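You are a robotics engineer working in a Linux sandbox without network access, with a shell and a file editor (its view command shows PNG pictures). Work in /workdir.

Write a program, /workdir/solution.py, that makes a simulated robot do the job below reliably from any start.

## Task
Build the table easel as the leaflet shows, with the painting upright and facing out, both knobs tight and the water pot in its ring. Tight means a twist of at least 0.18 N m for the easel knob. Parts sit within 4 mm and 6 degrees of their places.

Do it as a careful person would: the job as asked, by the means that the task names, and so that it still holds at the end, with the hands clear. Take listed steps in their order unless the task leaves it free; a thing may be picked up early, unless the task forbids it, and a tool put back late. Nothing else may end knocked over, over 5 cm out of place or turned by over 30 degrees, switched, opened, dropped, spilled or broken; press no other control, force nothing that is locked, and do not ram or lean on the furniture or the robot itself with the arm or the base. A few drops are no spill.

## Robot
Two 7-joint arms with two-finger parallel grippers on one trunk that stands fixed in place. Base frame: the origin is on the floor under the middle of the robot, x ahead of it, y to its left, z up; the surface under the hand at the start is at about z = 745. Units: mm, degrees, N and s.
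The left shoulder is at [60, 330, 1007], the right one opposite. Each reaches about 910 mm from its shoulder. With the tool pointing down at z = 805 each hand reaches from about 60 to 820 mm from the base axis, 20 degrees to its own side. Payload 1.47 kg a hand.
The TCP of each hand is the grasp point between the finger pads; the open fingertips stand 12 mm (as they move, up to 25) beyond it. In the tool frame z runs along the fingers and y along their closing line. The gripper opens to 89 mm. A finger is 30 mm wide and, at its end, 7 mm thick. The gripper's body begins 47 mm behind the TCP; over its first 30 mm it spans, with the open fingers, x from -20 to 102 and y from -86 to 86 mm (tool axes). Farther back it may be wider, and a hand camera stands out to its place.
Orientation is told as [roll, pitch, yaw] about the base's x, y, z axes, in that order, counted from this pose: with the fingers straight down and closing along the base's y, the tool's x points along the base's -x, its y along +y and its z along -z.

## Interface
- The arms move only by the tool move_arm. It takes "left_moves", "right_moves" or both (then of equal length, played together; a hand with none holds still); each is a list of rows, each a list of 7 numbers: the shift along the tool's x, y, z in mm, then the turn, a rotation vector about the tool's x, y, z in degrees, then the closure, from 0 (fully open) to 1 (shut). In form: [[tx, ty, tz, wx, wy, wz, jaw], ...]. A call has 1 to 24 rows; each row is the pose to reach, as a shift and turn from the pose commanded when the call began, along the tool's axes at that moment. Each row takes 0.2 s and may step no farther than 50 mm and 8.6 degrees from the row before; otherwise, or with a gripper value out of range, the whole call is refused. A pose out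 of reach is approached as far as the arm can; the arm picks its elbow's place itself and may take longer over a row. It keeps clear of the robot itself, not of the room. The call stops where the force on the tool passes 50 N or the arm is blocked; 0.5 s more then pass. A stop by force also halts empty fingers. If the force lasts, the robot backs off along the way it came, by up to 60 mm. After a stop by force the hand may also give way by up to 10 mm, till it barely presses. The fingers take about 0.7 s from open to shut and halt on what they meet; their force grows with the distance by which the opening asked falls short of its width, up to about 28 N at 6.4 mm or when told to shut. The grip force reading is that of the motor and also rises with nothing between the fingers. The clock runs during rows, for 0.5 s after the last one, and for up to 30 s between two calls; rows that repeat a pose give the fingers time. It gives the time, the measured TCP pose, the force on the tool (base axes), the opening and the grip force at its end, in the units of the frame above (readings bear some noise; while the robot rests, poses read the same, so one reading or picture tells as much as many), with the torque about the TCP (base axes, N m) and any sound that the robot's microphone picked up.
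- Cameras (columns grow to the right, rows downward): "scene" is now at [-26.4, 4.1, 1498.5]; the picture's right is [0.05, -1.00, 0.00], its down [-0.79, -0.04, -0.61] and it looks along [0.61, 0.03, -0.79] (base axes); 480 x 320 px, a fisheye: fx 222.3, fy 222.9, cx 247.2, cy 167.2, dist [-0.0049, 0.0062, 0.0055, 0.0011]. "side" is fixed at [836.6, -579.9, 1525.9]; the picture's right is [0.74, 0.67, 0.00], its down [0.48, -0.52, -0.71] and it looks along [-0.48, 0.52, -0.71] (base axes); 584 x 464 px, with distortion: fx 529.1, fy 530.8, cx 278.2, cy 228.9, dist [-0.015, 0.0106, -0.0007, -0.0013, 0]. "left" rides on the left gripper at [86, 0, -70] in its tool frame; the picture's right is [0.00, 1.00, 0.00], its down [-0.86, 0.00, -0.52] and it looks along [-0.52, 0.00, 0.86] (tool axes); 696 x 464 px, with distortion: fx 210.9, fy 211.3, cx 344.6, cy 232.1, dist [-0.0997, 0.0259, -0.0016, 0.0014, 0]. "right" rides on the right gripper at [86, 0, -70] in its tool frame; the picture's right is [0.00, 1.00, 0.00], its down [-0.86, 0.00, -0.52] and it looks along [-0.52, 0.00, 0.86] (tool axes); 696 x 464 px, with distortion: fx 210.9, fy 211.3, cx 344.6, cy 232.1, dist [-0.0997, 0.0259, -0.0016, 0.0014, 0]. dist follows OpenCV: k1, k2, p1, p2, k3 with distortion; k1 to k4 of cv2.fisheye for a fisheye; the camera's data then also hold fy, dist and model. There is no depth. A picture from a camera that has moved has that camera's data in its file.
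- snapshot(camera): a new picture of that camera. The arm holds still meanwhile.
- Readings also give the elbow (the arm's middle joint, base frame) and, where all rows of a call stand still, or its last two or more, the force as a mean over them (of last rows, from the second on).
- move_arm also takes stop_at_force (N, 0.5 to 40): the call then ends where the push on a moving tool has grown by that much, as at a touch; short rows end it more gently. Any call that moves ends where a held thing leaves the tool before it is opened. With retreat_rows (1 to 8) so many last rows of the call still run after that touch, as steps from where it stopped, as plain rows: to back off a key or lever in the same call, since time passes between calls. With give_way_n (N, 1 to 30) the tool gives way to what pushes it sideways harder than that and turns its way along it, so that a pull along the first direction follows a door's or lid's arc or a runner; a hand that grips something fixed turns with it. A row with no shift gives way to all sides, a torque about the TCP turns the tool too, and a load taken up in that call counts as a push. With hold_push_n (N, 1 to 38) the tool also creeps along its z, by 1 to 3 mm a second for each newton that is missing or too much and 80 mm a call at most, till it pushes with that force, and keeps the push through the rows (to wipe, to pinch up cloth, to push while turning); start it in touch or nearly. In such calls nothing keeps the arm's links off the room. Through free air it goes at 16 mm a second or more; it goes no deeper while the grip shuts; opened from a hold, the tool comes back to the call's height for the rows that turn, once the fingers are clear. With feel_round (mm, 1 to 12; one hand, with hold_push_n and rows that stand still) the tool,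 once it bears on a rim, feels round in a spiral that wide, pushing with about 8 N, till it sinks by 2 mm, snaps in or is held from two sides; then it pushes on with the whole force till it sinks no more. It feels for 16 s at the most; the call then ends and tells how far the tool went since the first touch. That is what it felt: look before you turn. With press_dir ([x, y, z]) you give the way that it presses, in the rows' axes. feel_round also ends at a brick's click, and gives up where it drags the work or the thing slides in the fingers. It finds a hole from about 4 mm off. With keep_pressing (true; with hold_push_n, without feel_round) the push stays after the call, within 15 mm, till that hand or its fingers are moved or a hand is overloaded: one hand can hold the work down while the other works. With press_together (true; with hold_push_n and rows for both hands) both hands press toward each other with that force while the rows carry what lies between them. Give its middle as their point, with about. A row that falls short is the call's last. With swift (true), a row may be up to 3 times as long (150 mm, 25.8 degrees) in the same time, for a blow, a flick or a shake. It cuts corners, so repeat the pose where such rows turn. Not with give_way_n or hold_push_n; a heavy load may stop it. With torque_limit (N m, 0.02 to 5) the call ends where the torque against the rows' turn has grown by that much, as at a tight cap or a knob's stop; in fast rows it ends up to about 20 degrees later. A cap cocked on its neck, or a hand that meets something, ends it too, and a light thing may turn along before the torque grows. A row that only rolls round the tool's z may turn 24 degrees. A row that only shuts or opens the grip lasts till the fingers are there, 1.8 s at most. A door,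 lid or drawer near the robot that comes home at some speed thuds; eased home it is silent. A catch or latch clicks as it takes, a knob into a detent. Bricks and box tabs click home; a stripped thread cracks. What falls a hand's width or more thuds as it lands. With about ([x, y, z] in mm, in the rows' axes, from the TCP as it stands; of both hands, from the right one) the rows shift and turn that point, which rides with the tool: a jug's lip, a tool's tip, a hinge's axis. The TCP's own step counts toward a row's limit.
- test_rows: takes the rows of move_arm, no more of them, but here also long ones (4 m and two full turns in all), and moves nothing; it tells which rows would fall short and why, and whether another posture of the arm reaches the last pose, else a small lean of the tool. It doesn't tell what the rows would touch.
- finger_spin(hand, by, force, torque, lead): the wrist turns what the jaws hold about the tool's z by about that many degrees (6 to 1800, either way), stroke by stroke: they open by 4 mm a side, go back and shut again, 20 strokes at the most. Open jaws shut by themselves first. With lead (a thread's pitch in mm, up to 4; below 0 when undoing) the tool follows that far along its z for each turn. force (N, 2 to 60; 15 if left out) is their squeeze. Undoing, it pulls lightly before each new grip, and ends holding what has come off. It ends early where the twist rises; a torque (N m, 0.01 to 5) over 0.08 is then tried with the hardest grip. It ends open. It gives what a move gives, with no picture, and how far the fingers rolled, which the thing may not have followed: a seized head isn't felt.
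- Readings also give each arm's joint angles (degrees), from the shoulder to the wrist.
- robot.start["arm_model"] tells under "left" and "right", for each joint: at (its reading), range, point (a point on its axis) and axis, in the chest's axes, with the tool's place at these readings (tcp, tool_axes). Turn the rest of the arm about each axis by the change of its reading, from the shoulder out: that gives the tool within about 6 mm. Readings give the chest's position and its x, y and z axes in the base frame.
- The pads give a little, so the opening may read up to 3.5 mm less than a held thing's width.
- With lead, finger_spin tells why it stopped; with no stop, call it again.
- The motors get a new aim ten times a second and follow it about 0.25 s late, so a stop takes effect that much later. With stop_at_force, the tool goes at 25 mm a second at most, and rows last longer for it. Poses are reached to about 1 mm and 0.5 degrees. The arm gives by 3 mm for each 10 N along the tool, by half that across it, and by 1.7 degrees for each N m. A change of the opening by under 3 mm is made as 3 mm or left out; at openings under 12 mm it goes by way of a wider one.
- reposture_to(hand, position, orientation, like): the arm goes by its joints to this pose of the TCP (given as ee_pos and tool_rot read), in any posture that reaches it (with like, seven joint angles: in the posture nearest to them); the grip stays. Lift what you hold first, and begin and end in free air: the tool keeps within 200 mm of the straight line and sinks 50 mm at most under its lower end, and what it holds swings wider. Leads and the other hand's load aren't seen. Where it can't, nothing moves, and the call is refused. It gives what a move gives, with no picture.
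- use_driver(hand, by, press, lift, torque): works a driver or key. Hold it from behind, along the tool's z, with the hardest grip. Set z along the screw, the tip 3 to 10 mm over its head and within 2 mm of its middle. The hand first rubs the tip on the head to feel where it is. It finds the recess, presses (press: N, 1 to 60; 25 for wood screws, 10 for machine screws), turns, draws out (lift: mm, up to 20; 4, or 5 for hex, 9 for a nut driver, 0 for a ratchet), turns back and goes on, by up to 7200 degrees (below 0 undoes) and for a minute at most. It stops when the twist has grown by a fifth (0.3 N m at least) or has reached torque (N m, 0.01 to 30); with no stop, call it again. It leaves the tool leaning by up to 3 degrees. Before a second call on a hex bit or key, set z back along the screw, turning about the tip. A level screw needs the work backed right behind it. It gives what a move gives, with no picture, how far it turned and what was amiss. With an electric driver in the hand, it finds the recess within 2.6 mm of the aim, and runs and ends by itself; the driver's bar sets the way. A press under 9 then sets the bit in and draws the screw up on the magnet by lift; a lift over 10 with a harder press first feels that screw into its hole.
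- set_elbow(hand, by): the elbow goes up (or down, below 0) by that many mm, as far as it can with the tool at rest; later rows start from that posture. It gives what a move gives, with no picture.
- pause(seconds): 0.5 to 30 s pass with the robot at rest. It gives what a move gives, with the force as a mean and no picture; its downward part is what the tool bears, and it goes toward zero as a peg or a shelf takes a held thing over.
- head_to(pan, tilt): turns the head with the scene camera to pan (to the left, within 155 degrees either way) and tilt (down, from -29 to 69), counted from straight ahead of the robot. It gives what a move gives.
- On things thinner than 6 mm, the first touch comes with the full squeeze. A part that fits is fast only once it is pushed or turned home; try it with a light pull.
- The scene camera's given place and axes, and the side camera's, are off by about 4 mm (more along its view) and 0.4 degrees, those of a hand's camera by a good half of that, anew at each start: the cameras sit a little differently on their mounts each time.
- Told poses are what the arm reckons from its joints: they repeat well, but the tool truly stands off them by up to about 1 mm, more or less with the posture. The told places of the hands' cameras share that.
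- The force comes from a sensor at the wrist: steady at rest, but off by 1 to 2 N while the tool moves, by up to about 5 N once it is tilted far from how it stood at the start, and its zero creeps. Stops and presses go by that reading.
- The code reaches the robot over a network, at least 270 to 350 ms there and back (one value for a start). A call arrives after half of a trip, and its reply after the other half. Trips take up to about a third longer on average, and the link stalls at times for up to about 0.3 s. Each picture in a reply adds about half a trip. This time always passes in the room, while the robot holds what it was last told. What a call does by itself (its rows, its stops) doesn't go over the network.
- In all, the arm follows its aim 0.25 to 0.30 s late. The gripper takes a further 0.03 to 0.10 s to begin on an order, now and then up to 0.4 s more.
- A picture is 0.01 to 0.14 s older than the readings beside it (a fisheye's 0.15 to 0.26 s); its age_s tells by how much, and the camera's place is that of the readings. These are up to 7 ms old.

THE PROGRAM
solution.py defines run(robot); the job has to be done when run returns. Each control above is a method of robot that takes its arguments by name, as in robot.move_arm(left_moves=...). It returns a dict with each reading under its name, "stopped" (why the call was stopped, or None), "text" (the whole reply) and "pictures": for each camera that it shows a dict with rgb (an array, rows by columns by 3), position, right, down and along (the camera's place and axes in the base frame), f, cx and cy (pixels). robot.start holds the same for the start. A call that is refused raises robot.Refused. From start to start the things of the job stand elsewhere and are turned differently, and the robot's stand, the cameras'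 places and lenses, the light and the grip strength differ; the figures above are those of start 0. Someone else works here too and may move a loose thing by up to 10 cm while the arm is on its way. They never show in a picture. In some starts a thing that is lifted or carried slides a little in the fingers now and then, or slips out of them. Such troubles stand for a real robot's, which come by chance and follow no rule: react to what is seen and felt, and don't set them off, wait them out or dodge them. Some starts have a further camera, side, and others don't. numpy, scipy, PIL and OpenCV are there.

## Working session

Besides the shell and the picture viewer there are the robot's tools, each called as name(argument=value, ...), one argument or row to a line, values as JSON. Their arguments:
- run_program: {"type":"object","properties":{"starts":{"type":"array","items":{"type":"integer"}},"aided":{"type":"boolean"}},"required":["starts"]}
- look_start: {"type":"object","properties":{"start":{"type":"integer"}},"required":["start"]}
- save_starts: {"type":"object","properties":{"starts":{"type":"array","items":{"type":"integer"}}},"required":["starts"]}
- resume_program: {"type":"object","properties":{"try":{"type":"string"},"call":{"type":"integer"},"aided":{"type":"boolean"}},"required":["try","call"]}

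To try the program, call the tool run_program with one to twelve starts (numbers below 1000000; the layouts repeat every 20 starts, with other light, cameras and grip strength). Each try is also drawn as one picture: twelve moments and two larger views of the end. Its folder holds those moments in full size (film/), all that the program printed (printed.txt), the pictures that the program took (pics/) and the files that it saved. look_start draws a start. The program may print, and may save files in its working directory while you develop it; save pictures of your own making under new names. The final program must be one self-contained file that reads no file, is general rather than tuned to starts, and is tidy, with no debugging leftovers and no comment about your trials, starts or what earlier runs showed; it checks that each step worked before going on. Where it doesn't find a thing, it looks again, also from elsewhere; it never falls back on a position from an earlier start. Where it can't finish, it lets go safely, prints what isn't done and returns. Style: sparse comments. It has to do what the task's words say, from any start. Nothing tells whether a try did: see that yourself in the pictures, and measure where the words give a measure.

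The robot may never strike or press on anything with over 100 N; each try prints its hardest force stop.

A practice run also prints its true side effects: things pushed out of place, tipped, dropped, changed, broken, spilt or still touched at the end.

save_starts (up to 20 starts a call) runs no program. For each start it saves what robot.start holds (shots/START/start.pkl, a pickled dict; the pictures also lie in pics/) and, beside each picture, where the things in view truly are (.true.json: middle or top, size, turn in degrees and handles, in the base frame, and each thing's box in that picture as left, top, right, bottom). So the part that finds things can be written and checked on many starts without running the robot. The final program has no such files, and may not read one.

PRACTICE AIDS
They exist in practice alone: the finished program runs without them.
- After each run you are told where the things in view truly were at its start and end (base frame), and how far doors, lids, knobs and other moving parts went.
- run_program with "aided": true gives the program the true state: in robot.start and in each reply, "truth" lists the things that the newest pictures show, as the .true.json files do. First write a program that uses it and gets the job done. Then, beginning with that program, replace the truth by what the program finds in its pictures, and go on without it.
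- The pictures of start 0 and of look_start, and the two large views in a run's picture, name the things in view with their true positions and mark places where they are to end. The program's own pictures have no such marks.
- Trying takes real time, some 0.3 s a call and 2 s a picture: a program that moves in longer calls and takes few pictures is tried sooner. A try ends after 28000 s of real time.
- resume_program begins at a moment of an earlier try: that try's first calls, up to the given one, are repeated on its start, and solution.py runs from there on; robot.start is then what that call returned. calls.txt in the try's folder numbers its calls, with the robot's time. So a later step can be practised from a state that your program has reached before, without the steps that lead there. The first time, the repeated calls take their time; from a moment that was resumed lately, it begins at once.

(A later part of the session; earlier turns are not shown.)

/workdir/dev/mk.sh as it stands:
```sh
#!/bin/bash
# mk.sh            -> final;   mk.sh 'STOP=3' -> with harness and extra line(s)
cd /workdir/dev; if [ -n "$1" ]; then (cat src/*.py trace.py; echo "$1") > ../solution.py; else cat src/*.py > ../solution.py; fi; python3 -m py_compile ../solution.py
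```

run_program(
  starts=[360,362,364,365,323,329,336,341],
  aided=true,
)

```text
start 360: the program ran to its end; ended at 811 s after 365 calls; force stops 0; side effects: none; picture: runs/045_start360/film.png
truly, at the start (base frame, mm): easel base middle [444.0, -14.0, 759.0], turned 176.0 degrees; easel upright middle [525.0, 290.0, 872.0], turned -90.0 degrees; riser block middle [524.0, 339.0, 764.0], turned -116.0 degrees; easel upright middle [525.0, 220.0, 872.0], turned -90.0 degrees; riser block middle [500.0, 145.0, 764.0], turned -39.0 degrees; canvas ledge middle [408.0, 277.0, 765.0], turned -180.0 degrees; flower painting middle [520.0, -260.0, 813.0], turned -90.0 degrees; clamp bar middle [403.0, -378.0, 767.0], turned 86.0 degrees; head rail middle [290.0, 221.0, 766.0], turned -90.0 degrees; blue water pot middle [367.0, -207.0, 771.0], turned 101.0 degrees; easel knob middle [489.0, -377.0, 765.0], turned -10.0 degrees; easel knob middle [272.0, -422.0, 757.0], turned -166.0 degrees; easel fittings board middle [410.0, -260.0, 758.0], turned -90.0 degrees; easel leaflet middle [706.0, -83.0, 878.0], turned -82.0 degrees; easel parts board middle [410.0, 221.0, 761.0], turned -90.0 degrees
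truly, at the end (base frame, mm): easel base middle [444.0, -14.0, 759.0], turned 176.0 degrees; easel upright middle [499.0, -32.0, 870.0], turned -94.0 degrees; riser block middle [499.0, -32.0, 784.0], turned 175.0 degrees; easel upright middle [389.0, -24.0, 870.0], turned 176.0 degrees; riser block middle [388.0, -23.0, 784.0], turned 85.0 degrees; canvas ledge middle [445.0, -17.0, 807.0], turned 176.0 degrees; flower painting middle [444.0, -5.0, 867.0], turned 176.0 degrees; clamp bar middle [444.0, -14.0, 937.0], turned 176.0 degrees; head rail middle [443.0, -27.0, 972.0], turned 176.0 degrees; blue water pot middle [367.0, -207.0, 771.0], turned 101.0 degrees; easel knob middle [489.0, -377.0, 765.0], turned -10.0 degrees; easel knob middle [272.0, -422.0, 757.0], turned -166.0 degrees; yellow t-shirt middle [555.0, -586.0, 773.0], its own corners (two of the hem, then the upper outer ends) [[492.0, -568.0, 747.0], [521.0, -655.0, 747.0], [551.0, -682.0, 746.0], [511.0, -504.0, 746.0]], the middle of its top edge [655.0, -607.0, 747.0], 20% lying open; easel fittings board middle [410.0, -260.0, 758.0], turned -90.0 degrees
140 the fingers missed the riser.
151 the fingers missed the riser.
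204 BIAS ledge 35
210 the fingers missed the ledge.
260 BIAS painting 3.6
292 the clamp bar slipped out of the fingers.
330 BIAS head rail 34
336 the fingers missed the head rail.
steps 9

start 362: the program ran to its end; ended at 671 s after 334 calls; force stops 1, the hardest at 50 N; side effects: none; picture: runs/045_start362/film.png
truly, at the start (base frame, mm): easel base middle [456.0, -10.0, 759.0], turned 82.0 degrees; easel upright middle [575.0, 290.0, 872.0], turned -90.0 degrees; riser block middle [482.0, 300.0, 764.0], turned 89.0 degrees; easel upright middle [575.0, 220.0, 872.0], turned -90.0 degrees; riser block middle [485.0, 209.0, 764.0], turned 16.0 degrees; canvas ledge middle [422.0, 220.0, 765.0], turned -90.0 degrees; flower painting middle [570.0, -260.0, 813.0], turned -90.0 degrees; clamp bar middle [425.0, -333.0, 767.0], turned -90.0 degrees; head rail middle [340.0, 220.0, 766.0], turned -90.0 degrees; blue water pot middle [322.0, -204.0, 771.0], turned 132.0 degrees; easel knob middle [489.0, -417.0, 757.0], turned 159.0 degrees; easel knob middle [329.0, -427.0, 757.0], turned 77.0 degrees; easel parts board middle [460.0, 220.0, 761.0], turned -90.0 degrees; easel fittings board middle [460.0, -260.0, 758.0], turned -90.0 degrees
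truly, at the end (base frame, mm): easel base middle [456.0, -10.0, 759.0], turned 82.0 degrees; easel upright middle [450.0, 47.0, 870.0], turned -99.0 degrees; riser block middle [450.0, 46.0, 784.0], turned -9.0 degrees; easel upright middle [434.0, -62.0, 870.0], turned -98.0 degrees; riser block middle [434.0, -62.0, 784.0], turned -98.0 degrees; canvas ledge middle [452.0, -9.0, 807.0], turned 82.0 degrees; flower painting middle [464.0, -11.0, 867.0], turned 82.0 degrees; clamp bar middle [455.0, -9.0, 937.0], turned 81.0 degrees; head rail middle [442.0, -9.0, 972.0], turned 81.0 degrees; blue water pot middle [322.0, -204.0, 771.0], turned 132.0 degrees; easel knob middle [489.0, -417.0, 757.0], turned 159.0 degrees; easel knob middle [329.0, -427.0, 757.0], turned 77.0 degrees
162 BIAS ledge 23
168 the fingers missed the ledge.
204 BIAS painting -15
215 BIAS painting -5.7
226 the painting is not seen on its seat.
299 BIAS head rail 22
305 the fingers missed the head rail.
steps 9

start 364: the program ran to its end; ended at 655 s after 332 calls; force stops 0; side effects: none; picture: runs/045_start364/film.png
truly, at the start (base frame, mm): easel base middle [446.0, 12.0, 759.0], turned -105.0 degrees; easel upright middle [618.0, 368.0, 872.0], turned -88.0 degrees; riser block middle [534.0, 327.0, 764.0], turned 97.0 degrees; easel upright middle [620.0, 298.0, 872.0], turned -88.0 degrees; riser block middle [614.0, 249.0, 764.0], turned 82.0 degrees; canvas ledge middle [467.0, 293.0, 765.0], turned -88.0 degrees; flower painting middle [648.0, -252.0, 813.0], turned -89.0 degrees; clamp bar middle [559.0, -253.0, 773.0], turned -89.0 degrees; head rail middle [386.0, 290.0, 766.0], turned -88.0 degrees; blue water pot middle [496.0, -191.0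, 771.0], turned 93.0 degrees; easel knob middle [407.0, -272.0, 765.0], turned 137.0 degrees; easel knob middle [345.0, -312.0, 757.0], turned -103.0 degrees; easel parts board middle [505.0, 294.0, 761.0], turned -88.0 degrees; easel fittings board middle [538.0, -253.0, 758.0], turned -89.0 degrees
truly, at the end (base frame, mm): easel base middle [448.0, 12.0, 759.0], turned -105.0 degrees; easel upright middle [475.0, 61.0, 870.0], turned 75.0 degrees; riser block middle [475.0, 61.0, 784.0], turned 165.0 degrees; easel upright middle [447.0, -45.0, 870.0], turned 165.0 degrees; riser block middle [447.0, -45.0, 784.0], turned 75.0 degrees; canvas ledge middle [451.0, 10.0, 807.0], turned -105.0 degrees; flower painting middle [440.0, 14.0, 867.0], turned -105.0 degrees; clamp bar middle [448.0, 11.0, 937.0], turned -105.0 degrees; head rail middle [462.0, 7.0, 972.0], turned -105.0 degrees; blue water pot middle [496.0, -191.0, 771.0], turned 93.0 degrees; easel knob middle [407.0, -272.0, 765.0], turned 137.0 degrees; easel knob middle [345.0, -312.0, 757.0], turned -103.0 degrees
60 the upright slipped out of the fingers.
93 the upright does not come to rest on its seat.
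237 BIAS painting -3.1
269 BIAS clamp bar -11
275 the fingers missed the clamp bar.
steps 9

start 365: the program ran to its end; ended at 781 s after 332 calls; force stops 0; side effects: none; picture: runs/045_start365/film.png
truly, at the start (base frame, mm): easel base middle [526.0, -74.0, 759.0], turned -96.0 degrees; easel upright middle [625.0, 240.0, 872.0], turned -90.0 degrees; riser block middle [599.0, 303.0, 761.0], turned -80.0 degrees; easel upright middle [625.0, 170.0, 872.0], turned -90.0 degrees; riser block middle [555.0, 150.0, 764.0], turned -90.0 degrees; canvas ledge middle [472.0, 170.0, 765.0], turned -90.0 degrees; flower painting middle [629.0, -305.0, 813.0], turned -90.0 degrees; clamp bar middle [540.0, -305.0, 773.0], turned -90.0 degrees; head rail middle [390.0, 170.0, 766.0], turned -90.0 degrees; blue water pot middle [475.0, -261.0, 771.0], turned 101.0 degrees; easel knob middle [336.0, -373.0, 757.0], turned 178.0 degrees; easel knob middle [560.0, -456.0, 757.0], turned -173.0 degrees; easel parts board middle [510.0, 170.0, 761.0], turned -90.0 degrees; easel fittings board middle [519.0, -306.0, 758.0], turned -90.0 degrees; easel leaflet middle [842.0, -118.0, 878.0], turned -84.0 degrees
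truly, at the end (base frame, mm): easel base middle [526.0, -74.0, 759.0], turned -96.0 degrees; easel upright middle [546.0, -21.0, 870.0], turned -96.0 degrees; riser block middle [546.0, -21.0, 784.0], turned 174.0 degrees; easel upright middle [535.0, -130.0, 870.0], turned -6.0 degrees; riser block middle [535.0, -131.0, 784.0], turned -6.0 degrees; canvas ledge middle [530.0, -75.0, 807.0], turned -96.0 degrees; flower painting middle [518.0, -73.0, 867.0], turned -96.0 degrees; clamp bar middle [527.0, -74.0, 937.0], turned -96.0 degrees; head rail middle [541.0, -76.0, 972.0], turned 84.0 degrees; blue water pot middle [475.0, -261.0, 771.0], turned 101.0 degrees; easel knob middle [336.0, -373.0, 757.0], turned 178.0 degrees; easel knob middle [560.0, -456.0, 757.0], turned -173.0 degrees
1 there is no free way for the left hand.
87 the upright slipped out of the fingers.
216 BIAS painting -17
226 BIAS painting -5.4
252 BIAS clamp bar 31
258 the fingers missed the clamp bar.
271 the clamp bar slipped out of the fingers.
steps 9

start 323: the program ran to its end; ended at 652 s after 313 calls; force stops 0; side effects: none; picture: runs/045_start323/film.png
truly, at the start (base frame, mm): easel base middle [531.0, 23.0, 759.0], turned -99.0 degrees; easel upright middle [621.0, 335.0, 872.0], turned -95.0 degrees; riser block middle [505.0, 409.0, 761.0], turned 23.0 degrees; easel upright middle [616.0, 265.0, 872.0], turned -95.0 degrees; riser block middle [571.0, 262.0, 764.0], turned -163.0 degrees; canvas ledge middle [463.0, 278.0, 765.0], turned -95.0 degrees; flower painting middle [626.0, -206.0, 813.0], turned -90.0 degrees; clamp bar middle [537.0, -206.0, 773.0], turned -90.0 degrees; head rail middle [381.0, 285.0, 766.0], turned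 -95.0 degrees; blue water pot middle [459.0, -199.0, 771.0], turned -96.0 degrees; easel knob middle [704.0, -255.0, 757.0], turned 155.0 degrees; easel knob middle [387.0, -256.0, 765.0], turned -109.0 degrees; easel parts board middle [501.0, 275.0, 761.0], turned -95.0 degrees; easel fittings board middle [516.0, -206.0, 758.0], turned -90.0 degrees
truly, at the end (base frame, mm): easel base middle [530.0, 23.0, 759.0], turned -99.0 degrees; easel upright middle [552.0, 75.0, 870.0], turned 81.0 degrees; riser block middle [552.0, 75.0, 784.0], turned -9.0 degrees; easel upright middle [535.0, -34.0, 870.0], turned -99.0 degrees; riser block middle [535.0, -33.0, 784.0], turned 171.0 degrees; canvas ledge middle [533.0, 22.0, 807.0], turned -99.0 degrees; flower painting middle [522.0, 24.0, 867.0], turned -99.0 degrees; clamp bar middle [531.0, 23.0, 937.0], turned -99.0 degrees; head rail middle [543.0, 20.0, 972.0], turned 81.0 degrees; blue water pot middle [459.0, -199.0, 771.0], turned -96.0 degrees; easel knob middle [704.0, -255.0, 757.0], turned 155.0 degrees; easel knob middle [387.0, -256.0, 765.0], turned -109.0 degrees
161 BIAS ledge -14
167 the fingers missed the ledge.
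174 the ledge has moved.
222 BIAS painting -5.7
248 BIAS clamp bar 31
254 the fingers missed the clamp bar.
steps 9

start 329: the program ran to its end; ended at 714 s after 331 calls; force stops 0; side effects: none; picture: runs/045_start329/film.png
truly, at the start (base frame, mm): easel base middle [483.0, 73.0, 759.0], turned -95.0 degrees; easel upright middle [575.0, 390.0, 872.0], turned -90.0 degrees; riser block middle [488.0, 484.0, 756.0], turned -107.0 degrees; easel upright middle [575.0, 320.0, 872.0], turned -90.0 degrees; riser block middle [513.0, 271.0, 764.0], turned 8.0 degrees; canvas ledge middle [423.0, 348.0, 765.0], turned 87.0 degrees; flower painting middle [570.0, -160.0, 813.0], turned -90.0 degrees; clamp bar middle [508.0, -230.0, 772.0], turned 92.0 degrees; head rail middle [340.0, 320.0, 766.0], turned -90.0 degrees; blue water pot middle [485.0, -92.0, 771.0], turned 51.0 degrees; easel knob middle [392.0, -304.0, 757.0], turned -106.0 degrees; easel knob middle [638.0, -281.0, 757.0], turned -137.0 degrees; easel fittings board middle [460.0, -160.0, 758.0], turned -90.0 degrees; easel parts board middle [460.0, 320.0, 761.0], turned -90.0 degrees; easel leaflet middle [759.0, 129.0, 878.0], turned -85.0 degrees
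truly, at the end (base frame, mm): easel base middle [483.0, 73.0, 759.0], turned -95.0 degrees; easel upright middle [501.0, 127.0, 870.0], turned -95.0 degrees; riser block middle [501.0, 127.0, 784.0], turned 175.0 degrees; easel upright middle [492.0, 17.0, 870.0], turned -95.0 degrees; riser block middle [492.0, 17.0, 784.0], turned -5.0 degrees; canvas ledge middle [486.0, 72.0, 807.0], turned -95.0 degrees; flower painting middle [475.0, 75.0, 867.0], turned -95.0 degrees; clamp bar middle [483.0, 73.0, 937.0], turned -95.0 degrees; head rail middle [497.0, 71.0, 972.0], turned 85.0 degrees; blue water pot middle [485.0, -92.0, 771.0], turned 51.0 degrees; easel knob middle [392.0, -304.0, 757.0], turned -106.0 degrees; easel knob middle [638.0, -281.0, 757.0], turned -137.0 degrees; easel parts board middle [460.0, 320.0, 761.0], turned -90.0 degrees
165 BIAS ledge 23
171 the fingers missed the ledge.
207 BIAS painting 13
217 BIAS painting -3.1
228 the painting is not seen on its seat.
295 BIAS head rail -17
301 the fingers missed the head rail.
steps 9

start 336: the program ran to its end; ended at 738 s after 365 calls; force stops 0; side effects: none; picture: runs/045_start336/film.png
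truly, at the start (base frame, mm): easel base middle [460.0, -89.0, 759.0], turned -92.0 degrees; easel upright middle [575.0, 240.0, 872.0], turned -90.0 degrees; riser block middle [528.0, 334.0, 756.0], turned 38.0 degrees; easel upright middle [575.0, 170.0, 872.0], turned -90.0 degrees; riser block middle [484.0, 108.0, 764.0], turned -5.0 degrees; canvas ledge middle [422.0, 170.0, 765.0], turned -90.0 degrees; flower painting middle [570.0, -310.0, 813.0], turned -90.0 degrees; clamp bar middle [481.0, -310.0, 773.0], turned -90.0 degrees; head rail middle [340.0, 170.0, 766.0], turned -90.0 degrees; blue water pot middle [326.0, -237.0, 771.0], turned 24.0 degrees; easel knob middle [644.0, -346.0, 757.0], turned -143.0 degrees; easel knob middle [460.0, -451.0, 759.0], turned -159.0 degrees; easel parts board middle [460.0, 170.0, 761.0], turned -90.0 degrees; easel fittings board middle [460.0, -310.0, 758.0], turned -90.0 degrees; easel leaflet middle [773.0, -57.0, 878.0], turned -87.0 degrees; yellow t-shirt middle [605.0, -636.0, 773.0], its own corners (two of the hem, then the upper outer ends) [[542.0, -618.0, 747.0], [571.0, -705.0, 747.0], [601.0, -732.0, 746.0], [561.0, -553.0, 746.0]], the middle of its top edge [705.0, -657.0, 747.0], 20% lying open
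truly, at the end (base frame, mm): easel base middle [459.0, -89.0, 759.0], turned -92.0 degrees; easel upright middle [475.0, -34.0, 870.0], turned 88.0 degrees; riser block middle [475.0, -34.0, 784.0], turned -3.0 degrees; easel upright middle [471.0, -144.0, 870.0], turned 88.0 degrees; riser block middle [471.0, -144.0, 784.0], turned -2.0 degrees; canvas ledge middle [463.0, -88.0, 807.0], turned -92.0 degrees; flower painting middle [451.0, -89.0, 867.0], turned -92.0 degrees; clamp bar middle [460.0, -90.0, 937.0], turned -92.0 degrees; head rail middle [473.0, -90.0, 972.0], turned 88.0 degrees; blue water pot middle [326.0, -237.0, 771.0], turned 24.0 degrees; easel knob middle [644.0, -346.0, 757.0], turned -143.0 degrees; easel knob middle [460.0, -451.0, 759.0], turned -159.0 degrees; easel fittings board middle [460.0, -310.0, 758.0], turned -90.0 degrees
1 there is no free way for the left hand.
143 the fingers missed the riser.
233 BIAS painting -25
243 BIAS painting -4.0
254 the painting is not seen on its seat.
287 BIAS clamp bar 10
293 the fingers missed the clamp bar.
329 BIAS head rail -17
335 the fingers missed the head rail.
steps 9

start 341: the program ran to its end; ended at 677 s after 317 calls; force stops 1, the hardest at 50 N; side effects: none; picture: runs/045_start341/film.png
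truly, at the start (base frame, mm): easel base middle [447.0, -33.0, 759.0], turned -98.0 degrees; easel upright middle [508.0, 286.0, 872.0], turned -91.0 degrees; riser block middle [493.0, 381.0, 756.0], turned -97.0 degrees; easel upright middle [507.0, 216.0, 872.0], turned -91.0 degrees; riser block middle [319.0, 151.0, 764.0], turned 123.0 degrees; canvas ledge middle [398.0, 332.0, 765.0], turned -82.0 degrees; flower painting middle [492.0, -262.0, 813.0], turned -91.0 degrees; clamp bar middle [402.0, -261.0, 773.0], turned -91.0 degrees; head rail middle [272.0, 220.0, 766.0], turned -91.0 degrees; blue water pot middle [322.0, -217.0, 771.0], turned 143.0 degrees; easel knob middle [272.0, -421.0, 757.0], turned 152.0 degrees; easel knob middle [331.0, -416.0, 757.0], turned -159.0 degrees; easel fittings board middle [382.0, -261.0, 758.0], turned -91.0 degrees; easel parts board middle [392.0, 218.0, 761.0], turned -91.0 degrees
truly, at the end (base frame, mm): easel base middle [446.0, -33.0, 759.0], turned -98.0 degrees; easel upright middle [468.0, 20.0, 870.0], turned 172.0 degrees; riser block middle [467.0, 20.0, 784.0], turned -98.0 degrees; easel upright middle [451.0, -89.0, 870.0], turned -98.0 degrees; riser block middle [451.0, -89.0, 784.0], turned -8.0 degrees; canvas ledge middle [449.0, -33.0, 807.0], turned -98.0 degrees; flower painting middle [438.0, -32.0, 867.0], turned -98.0 degrees; clamp bar middle [446.0, -32.0, 937.0], turned -99.0 degrees; head rail middle [459.0, -35.0, 972.0], turned 82.0 degrees; blue water pot middle [322.0, -217.0, 771.0], turned 143.0 degrees; easel knob middle [272.0, -421.0, 757.0], turned 152.0 degrees; easel knob middle [331.0, -416.0, 757.0], turned -159.0 degrees; yellow t-shirt middle [555.0, -586.0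, 773.0], its own corners (two of the hem, then the upper outer ends) [[492.0, -568.0, 747.0], [521.0, -655.0, 747.0], [551.0, -682.0, 746.0], [511.0, -504.0, 746.0]], the middle of its top edge [655.0, -607.0, 747.0], 20% lying open; easel fittings board middle [382.0, -261.0, 758.0], turned -91.0 degrees
161 BIAS ledge -23
167 the fingers missed the ledge.
212 BIAS painting -4.7
244 the clamp bar slipped out of the fingers.
281 BIAS head rail -17
287 the fingers missed the head rail.
steps 9
```

```bash
cd /workdir; cp dev/final_v6.py solution.py; for r in 362 341; do grep -n -B9 -A5 "50 N\|passed\|force on" runs/045_start$r/log.txt | cut -c1-330 | head -40; echo; done; grep -h "PLUMB\|ACCEPT" runs/045_*/log.txt | grep -A1 PLUMB | cut -c1-120
```

```text
332-[293 592s]    r repo 0 {'hand': 'right', 'positi': [249.8, -530.3, 1061.8], 'orient': [0.1, -0.1, -179.7], 'like': [-30, -40, -10, 135, -5, 85, -30]} [ 249.9 -530.3 1061.9] [   0.    -0.2 -179.8] F [ 0.4  0.6 -0.1] Mz 0.01 w 88.8 J [ -9  85 -35] 
333-[294 597s]    l move 14  [291.1 219.2 931.3] [-0.1  0.  89.8] F [-0.1  0.3  0. ] Mz 0.01 w 88.4 J [  4  64 -68] 
334-[296 600s]    l move 4  [389.5 248.5 931.7] [-0.1  0.  89.8] F [-0.1  0.2 -0.2] Mz 0.0 w 88.4 J [  0  57 -76] 
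335-[297 600s] LOCATE [0.3 0.1 0.7] head rail [340.7 219.6 766.9] y90.0 t0.0 m0.66 TRUE d[ 0.7 -0.4  0.9] y-90.0 t0
336-[297 600s] PLAN 0.2 left g0.0 [-0.  0.  0. 90.] True
337-[298 604s]    l move 4  [341.  219.5 848.9] [-0.1  0.  89.9] F [-0.3  0.3 -0.1] Mz 0.0 w 43.6 J [  2  42 -70] 
338-[299 604s] !! BIAS head rail 22
339-[300 606s]    l move 1  [341.  241.1 839.7] [-0.1  0.1 89.9] F [-0.1  0.1  0.1] Mz 0.01 w 43.9 J [  1  40 -73] 
340-[301 609s]    l move 11 {'stop_a': 5} [341.2 241.1 784. ] [ 0.   0.  89.9] F [-0.3  0.2  0.1] Mz 0.01 w 43.9 J [  0  26 -73] 
341:[302 610s]    l move 1  [342.2 240.9 787.4] [-0.2  0.  89.9] F [ 0.  -0.1  0.5] Mz 0.0 w 24.1 J [  0  26 -73] stopped in row 1 (left hand): the force on the tool passed its limit at 50 N (the readings are from after the stop); the commanded pose is now the measured one
342-[303 610s] TAKE head rail 0.00 0.45 TRUE d[-0.3 21.7  1.2] y-90.0 t0
343-[304 612s]    l move 1  [342.2 240.8 786.2] [ 0.   0.  89.9] F [-0.2  0.1 -0.1] Mz 0.0 w 43.9 J [  0  26 -73] 
344-[305 614s]    l move 4  [341.5 240.9 851.8] [-0.1  0.  89.9] F [-0.3  0.1  0. ] Mz -0.01 w 43.9 J [  1  42 -73] 
345-[305 614s] !! Held up: the fingers missed the head rail.
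346-[305 614s] PLAN 0.3 left g0.0 [ -0.   -0.2   0.  -90.1] True

309-[275 595s]    r move 16  [ 249.3 -530.3 1060.8] [   0.    0. -180.] F [-0.2  0.6 -0.1] Mz -0.01 w 88.8 J [ -6  84 -39] 
310-[276 600s]    l move 16  [222.  219.9 931.6] [ 0.1 -0.1 88.7] F [-0.4  0.5 -0.2] Mz -0.01 w 88.8 J [ 12  76 -70] 
311-[278 603s]    l move 4  [322.1 248.1 931.5] [ 0.1  0.  88.7] F [-0.4  0.1 -0.6] Mz -0.02 w 88.8 J [  5  62 -78] 
312-[279 603s] LOCATE [ 0.2 -0.3  1.3] head rail [271.9 219.1 767.1] y88.9 t0.0 m0.68 TRUE d[-0.1 -0.9  1.1] y-91.0 t0
313-[279 603s] PLAN 0.6 left g0.0 [-0.   0.   0.  88.9] True
314-[280 607s]    l move 4  [272.6 219.  849.1] [ 0.1  0.1 88.7] F [-0.3  0.2 -0.4] Mz -0.02 w 43.5 J [ 11  48 -72] 
315-[281 607s] !! BIAS head rail -17
316-[282 608s]    l move 1  [272.2 201.6 839. ] [ 0.1 -0.1 88.7] F [-0.2  0.  -0.2] Mz -0.01 w 43.5 J [ 14  45 -70] 
317-[283 612s]    l move 11 {'stop_a': 5} [272.3 201.7 784.2] [ 0.1  0.  88.7] F [-0.2  0.2 -0.8] Mz -0.03 w 43.5 J [ 14  28 -70] 
318:[284 613s]    l move 1  [272.8 201.3 785.9] [ 0.1  0.1 88.7] F [-0.6 -0.2  0.5] Mz -0.03 w 24.0 J [ 14  28 -70] stopped in row 1 (left hand): the force on the tool passed its limit at 50 N (the readings are from after the stop); the commanded pose is now the measured one
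319-[285 613s] TAKE head rail 0.00 0.33 TRUE d[ -1.5 -18.3   0.9] y-91.0 t0
320-[286 615s]    l move 1  [272.8 201.3 785.9] [ 0.1  0.1 88.7] F [-0.3 -0.1 -0.4] Mz -0.03 w 44.1 J [ 14  28 -70] 
321-[287 617s]    l move 4  [273.  200.9 850.7] [ 0.   0.1 88.7] F [-0.5 -0.5 -0.9] Mz -0.02 w 44.1 J [ 13  48 -70] 
322-[287 617s] !! Held up: the fingers missed the head rail.
323-[287 617s] PLAN 0.6 left g0.0 [ -0.1   0.1   0.  -91.3] True

[239 505s] PLUMB True [-5.9  0.4 -0.5] TRUE d[ 0.6  0.3 -0.1] y-99.0 t0
[242 507s] ACCEPT? [ 0.2  0.  -0.7] t0.2 merits 0.62 0.62 TRUE d[ 0.3  0.4 -0.3] y-99.0 t0
--
[228 502s] PLUMB False [-16.3   0.1  -0.1] TRUE d[ 0.3 -0.1 -0.1] y-95.0 t0
[228 502s] ACCEPT? [-16.3   0.1  -0.1] t0.4 merits 0.60 0.60 TRUE d[ 0.3 -0.1 -0.1] y-95.0 t0
--
[257 557s] PLUMB False [-0.8 -0.1  0.9] TRUE d[0.3 0.7 0.9] y-95.0 t0
[257 557s] ACCEPT? [-0.8 -0.1  0.9] t0.1 merits 0.63 0.63 TRUE d[0.3 0.7 0.9] y-95.0 t0
--
[254 526s] PLUMB False [22.2  0.1 -0.2] TRUE d[ 0.2 -0.3 -0.5] y-92.0 t0
[254 526s] ACCEPT? [22.2  0.1 -0.2] t0.4 merits 0.58 0.56 TRUE d[ 0.2 -0.3 -0.5] y-92.0 t0
--
[281 571s] PLUMB False [-0.2  0.  -0. ] TRUE d[-0.3 -0.1 -0.3] y-92.0 t0
[281 571s] ACCEPT? [-0.2  0.  -0. ] t0.3 merits 0.60 0.59 TRUE d[-0.3 -0.1 -0.3] y-92.0 t0
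--
[229 509s] PLUMB True [-4.6  0.2 -0.6] TRUE d[ 1.1 -1.  -0.6] y-98.0 t0
[232 512s] ACCEPT? [-0.4  0.3  0.2] t0.2 merits 0.60 0.59 TRUE d[ 0.3 -0.1  0.2] y-98.0 t0
--
[277 626s] PLUMB True [ 2.8 -1.4  0. ] TRUE d[-0.  -0.2  0.4] y175.0 t0
[280 628s] ACCEPT? [-0.  -1.5  0.4] t0.2 merits 0.65 0.65 TRUE d[ 1.  -0.1  0.7] y175.0 t0
--
[226 464s] PLUMB False [10.6 -1.  -2.3] TRUE d[ 1.5  0.3 -1.3] y82.0 t0
[226 464s] ACCEPT? [10.6 -1.  -2.3] t0.4 merits 0.62 0.60 TRUE d[ 1.5  0.3 -1.3] y82.0 t0
--
[259 523s] PLUMB True [ 1.3 -1.2 -2.2] TRUE d[ 0.6 -0.8 -1.3] y82.0 t0
[262 525s] ACCEPT? [ 0.2 -0.4 -2.8] t0.2 merits 0.61 0.60 TRUE d[ 0.5  0.3 -1.8] y82.0 t0
--
[260 525s] PLUMB True [-3.9 -1.  -1.4] TRUE d[ 0.8  0.7 -0.2] y-105.0 t0
[263 527s] ACCEPT? [-0.8  0.  -1.2] t0.1 merits 0.58 0.58 TRUE d[ 0.7  0.5 -0.1] y-105.0 t0
--
[243 600s] PLUMB True [ 6.4  0.1 -1.9] TRUE d[ 0.2  0.1 -1.2] y-96.0 t0
[246 603s] ACCEPT? [ 0.5 -0.3 -1.2] t0.5 merits 0.63 0.62 TRUE d[ 0.3 -0.9 -0.5] y-96.0 t0
```

```bash
cd /workdir/dev; ./mk.sh; cmp ../solution.py final_v7.py && echo same; awk 'length>120' ../solution.py | wc -l; grep -c "harness\|open(\|pickle" ../solution.py; python3 -m pyflakes ../solution.py 2>&1 | head
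```

```text
same
0
0
python3.13: No module named pyflakes
```

run_program(
  starts=[368,369,370,371,372,373,374,375],
)

```text
start 368: the program ran to its end; ended at 1193 s after 586 calls; force stops 0; side effects: none; picture: runs/046_start368/film.png
truly, at the start (base frame, mm): easel base middle [399.0, -72.0, 759.0], turned 103.0 degrees; easel upright middle [575.0, 240.0, 872.0], turned -90.0 degrees; riser block middle [565.0, 300.0, 761.0], turned 76.0 degrees; easel upright middle [575.0, 170.0, 872.0], turned -90.0 degrees; riser block middle [388.0, 115.0, 764.0], turned 99.0 degrees; canvas ledge middle [419.0, 240.0, 765.0], turned -82.0 degrees; flower painting middle [570.0, -310.0, 813.0], turned -90.0 degrees; clamp bar middle [481.0, -310.0, 773.0], turned -90.0 degrees; head rail middle [340.0, 170.0, 766.0], turned -90.0 degrees; blue water pot middle [374.0, -256.0, 771.0], turned -170.0 degrees; easel knob middle [291.0, -338.0, 757.0], turned 11.0 degrees; easel knob middle [513.0, -459.0, 757.0], turned 61.0 degrees; easel parts board middle [460.0, 170.0, 761.0], turned -90.0 degrees; easel fittings board middle [460.0, -310.0, 758.0], turned -90.0 degrees
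truly, at the end (base frame, mm): easel base middle [399.0, -71.0, 759.0], turned 103.0 degrees; easel upright middle [373.0, -21.0, 870.0], turned -78.0 degrees; riser block middle [373.0, -21.0, 784.0], turned -77.0 degrees; easel upright middle [398.0, -128.0, 870.0], turned 102.0 degrees; riser block middle [398.0, -128.0, 784.0], turned 12.0 degrees; canvas ledge middle [396.0, -72.0, 807.0], turned 103.0 degrees; flower painting middle [409.0, -69.0, 867.0], turned 103.0 degrees; clamp bar middle [399.0, -71.0, 937.0], turned 103.0 degrees; head rail middle [385.0, -75.0, 972.0], turned -77.0 degrees; blue water pot middle [458.0, -57.0, 769.0], turned 17.0 degrees; easel knob middle [398.0, -128.0, 989.0], turned -71.0 degrees; easel knob middle [373.0, -21.0, 989.0], turned -105.0 degrees; easel fittings board middle [460.0, -310.0, 758.0], turned -90.0 degrees
A knob is tightened with 0.25 N m.
A knob is tightened with 0.26 N m.
Held up: the water pot slipped out of the fingers.
The easel is built.

start 369: the program ran to its end; ended at 1047 s after 513 calls; force stops 0; side effects: none; picture: runs/046_start369/film.png
truly, at the start (base frame, mm): easel base middle [483.0, 73.0, 759.0], turned -95.0 degrees; easel upright middle [575.0, 390.0, 872.0], turned -90.0 degrees; riser block middle [488.0, 484.0, 756.0], turned -107.0 degrees; easel upright middle [575.0, 320.0, 872.0], turned -90.0 degrees; riser block middle [513.0, 271.0, 764.0], turned 8.0 degrees; canvas ledge middle [423.0, 348.0, 765.0], turned 87.0 degrees; flower painting middle [570.0, -160.0, 813.0], turned -90.0 degrees; clamp bar middle [508.0, -230.0, 772.0], turned 92.0 degrees; head rail middle [340.0, 320.0, 766.0], turned -90.0 degrees; blue water pot middle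 [485.0, -92.0, 771.0], turned 51.0 degrees; easel knob middle [392.0, -304.0, 757.0], turned -106.0 degrees; easel knob middle [638.0, -281.0, 757.0], turned -137.0 degrees; easel parts board middle [460.0, 320.0, 761.0], turned -90.0 degrees; easel fittings board middle [460.0, -160.0, 758.0], turned -90.0 degrees; easel leaflet middle [759.0, 129.0, 878.0], turned -85.0 degrees
truly, at the end (base frame, mm): easel base middle [483.0, 73.0, 759.0], turned -95.0 degrees; easel upright middle [502.0, 127.0, 870.0], turned 84.0 degrees; riser block middle [502.0, 127.0, 784.0], turned -3.0 degrees; easel upright middle [493.0, 18.0, 870.0], turned -96.0 degrees; riser block middle [492.0, 18.0, 784.0], turned -98.0 degrees; canvas ledge middle [487.0, 73.0, 807.0], turned -95.0 degrees; flower painting middle [474.0, 74.0, 867.0], turned -95.0 degrees; clamp bar middle [484.0, 73.0, 937.0], turned -95.0 degrees; head rail middle [497.0, 72.0, 972.0], turned -95.0 degrees; blue water pot middle [423.0, 79.0, 769.0], turned -97.0 degrees; easel knob middle [503.0, 127.0, 989.0], turned 16.0 degrees; easel knob middle [493.0, 18.0, 989.0], turned -39.0 degrees; easel parts board middle [460.0, 320.0, 761.0], turned -90.0 degrees
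A knob is tightened with 0.26 N m.
A knob is tightened with 0.26 N m.
The easel is built.

start 370: the program ran to its end; ended at 1075 s after 529 calls; force stops 0; side effects: none; picture: runs/046_start370/film.png
truly, at the start (base frame, mm): easel base middle [428.0, 86.0, 759.0], turned 119.0 degrees; easel upright middle [532.0, 406.0, 872.0], turned -94.0 degrees; riser block middle [465.0, 474.0, 760.0], turned 83.0 degrees; easel upright middle [527.0, 336.0, 872.0], turned -94.0 degrees; riser block middle [512.0, 283.0, 764.0], turned -7.0 degrees; canvas ledge middle [374.0, 347.0, 765.0], turned -94.0 degrees; flower painting middle [520.0, -160.0, 813.0], turned -90.0 degrees; clamp bar middle [431.0, -160.0, 773.0], turned -90.0 degrees; head rail middle [292.0, 353.0, 766.0], turned -94.0 degrees; blue water pot middle [355.0, -137.0, 771.0], turned 48.0 degrees; easel knob middle [377.0, -309.0, 757.0], turned 68.0 degrees; easel knob middle [221.0, -243.0, 757.0], turned -89.0 degrees; easel parts board middle [412.0, 344.0, 761.0], turned -94.0 degrees; easel fittings board middle [410.0, -160.0, 758.0], turned -90.0 degrees; easel leaflet middle [736.0, 160.0, 878.0], turned -86.0 degrees
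truly, at the end (base frame, mm): easel base middle [428.0, 86.0, 759.0], turned 118.0 degrees; easel upright middle [389.0, 128.0, 870.0], turned 117.0 degrees; riser block middle [389.0, 128.0, 784.0], turned -60.0 degrees; easel upright middle [441.0, 31.0, 870.0], turned 117.0 degrees; riser block middle [441.0, 31.0, 784.0], turned 26.0 degrees; canvas ledge middle [424.0, 85.0, 807.0], turned 118.0 degrees; flower painting middle [436.0, 90.0, 867.0], turned 119.0 degrees; clamp bar middle [427.0, 86.0, 937.0], turned 118.0 degrees; head rail middle [414.0, 80.0, 972.0], turned -61.0 degrees; blue water pot middle [482.0, 115.0, 769.0], turned -126.0 degrees; easel knob middle [441.0, 32.0, 989.0], turned 74.0 degrees; easel knob middle [389.0, 128.0, 989.0], turned 98.0 degrees; easel parts board middle [412.0, 344.0, 761.0], turned -94.0 degrees; yellow t-shirt middle [555.0, -486.0, 773.0], its own corners (two of the hem, then the upper outer ends) [[492.0, -468.0, 747.0], [521.0, -555.0, 747.0], [551.0, -582.0, 746.0], [511.0, -404.0, 746.0]], the middle of its top edge [655.0, -507.0, 747.0], 20% lying open
A knob is tightened with 0.27 N m.
A knob is tightened with 0.29 N m.
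The easel is built.

start 371: the program ran to its end; ended at 1016 s after 511 calls; force stops 0; side effects: none; picture: runs/046_start371/film.png
truly, at the start (base frame, mm): easel base middle [452.0, 68.0, 759.0], turned -86.0 degrees; easel upright middle [571.0, 403.0, 872.0], turned -89.0 degrees; riser block middle [463.0, 386.0, 764.0], turned 124.0 degrees; easel upright middle [572.0, 333.0, 872.0], turned -89.0 degrees; riser block middle [503.0, 312.0, 764.0], turned -89.0 degrees; canvas ledge middle [465.0, 470.0, 763.0], turned 13.0 degrees; flower painting middle [570.0, -160.0, 813.0], turned -90.0 degrees; clamp bar middle [465.0, -213.0, 772.0], turned 5.0 degrees; head rail middle [337.0, 327.0, 766.0], turned -89.0 degrees; blue water pot middle [408.0, -105.0, 771.0], turned -95.0 degrees; easel knob middle [435.0, -316.0, 757.0], turned -41.0 degrees; easel knob middle [609.0, -235.0, 765.0], turned 128.0 degrees; easel fittings board middle [460.0, -160.0, 758.0], turned -90.0 degrees; easel parts board middle [457.0, 330.0, 761.0], turned -89.0 degrees
truly, at the end (base frame, mm): easel base middle [452.0, 68.0, 759.0], turned -86.0 degrees; easel upright middle [462.0, 124.0, 870.0], turned -88.0 degrees; riser block middle [462.0, 124.0, 784.0], turned 94.0 degrees; easel upright middle [470.0, 15.0, 870.0], turned -87.0 degrees; riser block middle [469.0, 15.0, 784.0], turned -87.0 degrees; canvas ledge middle [455.0, 69.0, 807.0], turned -86.0 degrees; flower painting middle [443.0, 68.0, 867.0], turned -86.0 degrees; clamp bar middle [452.0, 69.0, 937.0], turned -86.0 degrees; head rail middle [465.0, 69.0, 972.0], turned -86.0 degrees; blue water pot middle [391.0, 65.0, 769.0], turned 84.0 degrees; easel knob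 middle [462.0, 124.0, 989.0], turned 55.0 degrees; easel knob middle [470.0, 15.0, 989.0], turned -75.0 degrees; easel parts board middle [458.0, 330.0, 761.0], turned -89.0 degrees
Held up: the riser has moved.
A knob is tightened with 0.27 N m.
A knob is tightened with 0.27 N m.
The easel is built.

start 372: the program ran to its end; ended at 990 s after 516 calls; force stops 0; side effects: none; picture: runs/046_start372/film.png
truly, at the start (base frame, mm): easel base middle [509.0, 67.0, 759.0], turned -78.0 degrees; easel upright middle [625.0, 390.0, 872.0], turned -90.0 degrees; riser block middle [560.0, 470.0, 756.0], turned -8.0 degrees; easel upright middle [625.0, 320.0, 872.0], turned -90.0 degrees; riser block middle [617.0, 243.0, 764.0], turned 1.0 degrees; canvas ledge middle [472.0, 320.0, 765.0], turned -90.0 degrees; flower painting middle [620.0, -160.0, 813.0], turned -90.0 degrees; clamp bar middle [527.0, -287.0, 766.0], turned -65.0 degrees; head rail middle [390.0, 320.0, 766.0], turned -90.0 degrees; blue water pot middle [539.0, -155.0, 771.0], turned 107.0 degrees; easel knob middle [370.0, -234.0, 765.0], turned 176.0 degrees; easel knob middle [425.0, -240.0, 765.0], turned -90.0 degrees; easel fittings board middle [510.0, -160.0, 758.0], turned -90.0 degrees; easel parts board middle [510.0, 320.0, 761.0], turned -90.0 degrees
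truly, at the end (base frame, mm): easel base middle [509.0, 67.0, 759.0], turned -78.0 degrees; easel upright middle [511.0, 124.0, 870.0], turned -79.0 degrees; riser block middle [511.0, 124.0, 784.0], turned -169.0 degrees; easel upright middle [534.0, 17.0, 870.0], turned -78.0 degrees; riser block middle [533.0, 16.0, 784.0], turned -78.0 degrees; canvas ledge middle [512.0, 68.0, 807.0], turned -78.0 degrees; flower painting middle [499.0, 65.0, 867.0], turned -78.0 degrees; clamp bar middle [509.0, 67.0, 937.0], turned -78.0 degrees; head rail middle [522.0, 71.0, 972.0], turned -78.0 degrees; blue water pot middle [449.0, 55.0, 769.0], turned -69.0 degrees; easel knob middle [512.0, 124.0, 989.0], turned 149.0 degrees; easel knob middle [534.0, 17.0, 989.0], turned -139.0 degrees
A knob is tightened with 0.28 N m.
A knob is tightened with 0.28 N m.
The easel is built.

start 373: the program ran to its end; ended at 987 s after 505 calls; force stops 0; side effects: none; picture: runs/046_start373/film.png
truly, at the start (base frame, mm): easel base middle [494.0, 88.0, 759.0], turned -101.0 degrees; easel upright middle [544.0, 449.0, 872.0], turned -79.0 degrees; riser block middle [367.0, 480.0, 761.0], turned -150.0 degrees; easel upright middle [558.0, 381.0, 872.0], turned -79.0 degrees; riser block middle [518.0, 314.0, 764.0], turned 63.0 degrees; canvas ledge middle [408.0, 351.0, 765.0], turned -79.0 degrees; flower painting middle [560.0, -166.0, 813.0], turned -89.0 degrees; clamp bar middle [440.0, -256.0, 770.0], turned -127.0 degrees; head rail middle [328.0, 334.0, 766.0], turned -79.0 degrees; blue water pot middle [364.0, -101.0, 771.0], turned -89.0 degrees; easel knob middle [640.0, -187.0, 757.0], turned 43.0 degrees; easel knob middle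 [331.0, -258.0, 765.0], turned -75.0 degrees; easel fittings board middle [450.0, -169.0, 758.0], turned -89.0 degrees; easel parts board middle [446.0, 358.0, 761.0], turned -79.0 degrees
truly, at the end (base frame, mm): easel base middle [494.0, 88.0, 759.0], turned -102.0 degrees; easel upright middle [519.0, 139.0, 870.0], turned -104.0 degrees; riser block middle [519.0, 139.0, 784.0], turned 168.0 degrees; easel upright middle [497.0, 31.0, 870.0], turned -103.0 degrees; canvas ledge middle [498.0, 87.0, 807.0], turned -102.0 degrees; flower painting middle [486.0, 89.0, 867.0], turned -102.0 degrees; clamp bar middle [495.0, 88.0, 937.0], turned -102.0 degrees; head rail middle [509.0, 85.0, 972.0], turned 78.0 degrees; blue water pot middle [435.0, 101.0, 769.0], turned 99.0 degrees; easel knob middle [497.0, 31.0, 989.0], turned 67.0 degrees; easel knob middle [519.0, 139.0, 989.0], turned 41.0 degrees; easel parts board middle [446.0, 358.0, 761.0], turned -79.0 degrees
A knob is tightened with 0.26 N m.
A knob is tightened with 0.26 N m.
The easel is built.

start 374: the program ran to its end; ended at 1171 s after 595 calls; force stops 0; side effects: none; picture: runs/046_start374/film.png
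truly, at the start (base frame, mm): easel base middle [411.0, 32.0, 759.0], turned -101.0 degrees; easel upright middle [575.0, 340.0, 872.0], turned -90.0 degrees; riser block middle [514.0, 417.0, 756.0], turned 102.0 degrees; easel upright middle [575.0, 270.0, 872.0], turned -90.0 degrees; riser block middle [552.0, 222.0, 764.0], turned -98.0 degrees; canvas ledge middle [439.0, 271.0, 765.0], turned -94.0 degrees; flower painting middle [570.0, -210.0, 813.0], turned -90.0 degrees; clamp bar middle [481.0, -210.0, 773.0], turned -90.0 degrees; head rail middle [340.0, 270.0, 766.0], turned -90.0 degrees; blue water pot middle [327.0, -161.0, 771.0], turned -146.0 degrees; easel knob middle [458.0, -359.0, 757.0], turned -96.0 degrees; easel knob middle [290.0, -245.0, 757.0], turned -41.0 degrees; easel parts board middle [460.0, 270.0, 761.0], turned -90.0 degrees; easel fittings board middle [460.0, -210.0, 758.0], turned -90.0 degrees
truly, at the end (base frame, mm): easel base middle [411.0, 32.0, 759.0], turned -102.0 degrees; easel upright middle [436.0, 83.0, 870.0], turned -103.0 degrees; riser block middle [436.0, 83.0, 784.0], turned -11.0 degrees; easel upright middle [414.0, -25.0, 870.0], turned -102.0 degrees; riser block middle [413.0, -25.0, 784.0], turned 78.0 degrees; canvas ledge middle [415.0, 31.0, 807.0], turned -102.0 degrees; flower painting middle [402.0, 35.0, 867.0], turned -102.0 degrees; clamp bar middle [412.0, 32.0, 937.0], turned -102.0 degrees; head rail middle [424.0, 28.0, 972.0], turned -101.0 degrees; blue water pot middle [352.0, 44.0, 769.0], turned -114.0 degrees; easel knob middle [436.0, 83.0, 989.0], turned -115.0 degrees; easel knob middle [414.0, -25.0, 989.0], turned 27.0 degrees
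Held up: the upright slipped out of the fingers.
Held up: the fingers missed the riser.
Held up: the head rail slipped out of the fingers.
A knob is tightened with 0.26 N m.
A knob is tightened with 0.26 N m.
The easel is built.

start 375: the program ran to its end; ended at 1040 s after 509 calls; force stops 0; side effects: none; picture: runs/046_start375/film.png
truly, at the start (base frame, mm): easel base middle [492.0, -13.0, 759.0], turned 73.0 degrees; easel upright middle [578.0, 308.0, 872.0], turned -96.0 degrees; riser block middle [487.0, 342.0, 764.0], turned -176.0 degrees; easel upright middle [571.0, 238.0, 872.0], turned -96.0 degrees; riser block middle [532.0, 165.0, 764.0], turned 28.0 degrees; canvas ledge middle [419.0, 254.0, 765.0], turned -96.0 degrees; flower painting middle [570.0, -260.0, 813.0], turned -90.0 degrees; clamp bar middle [481.0, -260.0, 773.0], turned -90.0 degrees; head rail middle [337.0, 263.0, 766.0], turned -96.0 degrees; blue water pot middle [333.0, -197.0, 771.0], turned -36.0 degrees; easel knob middle [375.0, -423.0, 757.0], turned -113.0 degrees; easel knob middle [460.0, -404.0, 757.0], turned 60.0 degrees; easel fittings board middle [460.0, -260.0, 758.0], turned -90.0 degrees; easel parts board middle [456.0, 250.0, 761.0], turned -96.0 degrees
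truly, at the end (base frame, mm): easel base middle [491.0, -13.0, 759.0], turned 73.0 degrees; easel upright middle [494.0, 44.0, 870.0], turned -108.0 degrees; riser block middle [494.0, 44.0, 784.0], turned 72.0 degrees; easel upright middle [462.0, -62.0, 870.0], turned -107.0 degrees; riser block middle [462.0, -62.0, 784.0], turned -18.0 degrees; canvas ledge middle [488.0, -12.0, 807.0], turned 73.0 degrees; flower painting middle [500.0, -16.0, 867.0], turned 73.0 degrees; clamp bar middle [491.0, -13.0, 937.0], turned 73.0 degrees; head rail middle [476.0, -9.0, 972.0], turned 73.0 degrees; blue water pot middle [550.0, -31.0, 769.0], turned -32.0 degrees; easel knob middle [494.0, 44.0, 989.0], turned -123.0 degrees; easel knob middle [461.0, -62.0, 989.0], turned -109.0 degrees
A knob is tightened with 0.27 N m.
A knob is tightened with 0.31 N m.
The easel is built.
```

```bash
cd /workdir && cmp solution.py dev/final_v7.py && echo same && python3 dev/chk.py <<'EOF'
368 399 -71 103 396 -72 409 -69 399 -71 385 -75 458 -57 398 -128 373 -21
369 483 73 -95 487 73 474 74 484 73 497 72 423 79 503 127 493 18
370 428 86 118 424 85 436 90 427 86 414 80 482 115 441 32 389 128
371 452 68 -86 455 69 443 68 452 69 465 69 391 65 462 124 470 15
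372 509 67 -78 512 68 499 65 509 67 522 71 449 55 512 124 534 17
373 494 88 -102 498 87 486 89 495 88 509 85 435 101 497 31 519 139
374 411 32 -102 415 31 402 35 412 32 424 28 352 44 436 83 414 -25
375 491 -13 73 488 -12 500 -16 491 -13 476 -9 550 -31 494 44 461 -62
EOF
wc solution.py; cat dev/chk.py
```

```text
same
368 ledge 0.9 painting 2.2 clamp 0.5 rail 0.9 pot 0.5 knob 0.4 knob 0.4
369 ledge 0.3 painting 1.1 clamp 0.5 rail 0.2 pot 1.0 knob 1.3 knob 1.3
370 ledge 1.0 painting 1.0 clamp 0.6 rail 1.7 pot 0.4 knob 1.2 knob 0.8
371 ledge 1.2 painting 1.2 clamp 1.1 rail 1.0 pot 1.3 knob 0.2 knob 0.9
372 ledge 0.9 painting 2.2 clamp 0.5 rail 1.3 pot 0.8 knob 0.8 knob 0.9
373 ledge 0.2 painting 0.7 clamp 0.5 rail 1.3 pot 0.7 knob 0.8 knob 0.2
374 ledge 0.2 painting 1.8 clamp 0.5 rail 1.3 pot 1.0 knob 0.2 knob 0.8
375 ledge 0.8 painting 1.5 clamp 0.5 rail 1.6 pot 0.7 knob 0.4 knob 0.7
  1942  12167 100118 solution.py
import numpy as np,sys
# base x y yaw | ledge | painting | clamp | rail | pot | knob | knob  (x y, copied from the run's true end places)
N=[('ledge',0,4),('painting',0,-8),('clamp',0,.5),('rail',0,14),('pot',0,-61),('knob',55,14),('knob',55,14)]
for l in sys.stdin:
    v=list(map(float,l.split())); a=np.radians(v[3]); R=np.array([[np.cos(a),np.sin(a)],[-np.sin(a),np.cos(a)]])
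    d=(np.reshape(v[4:],(-1,2))-v[1:3])@R.T
    print(int(v[0]),*['%s %.1f'%(n,np.hypot(abs(p[0])-x,p[1]-y)) for (n,x,y),p in zip(N,d)])
```

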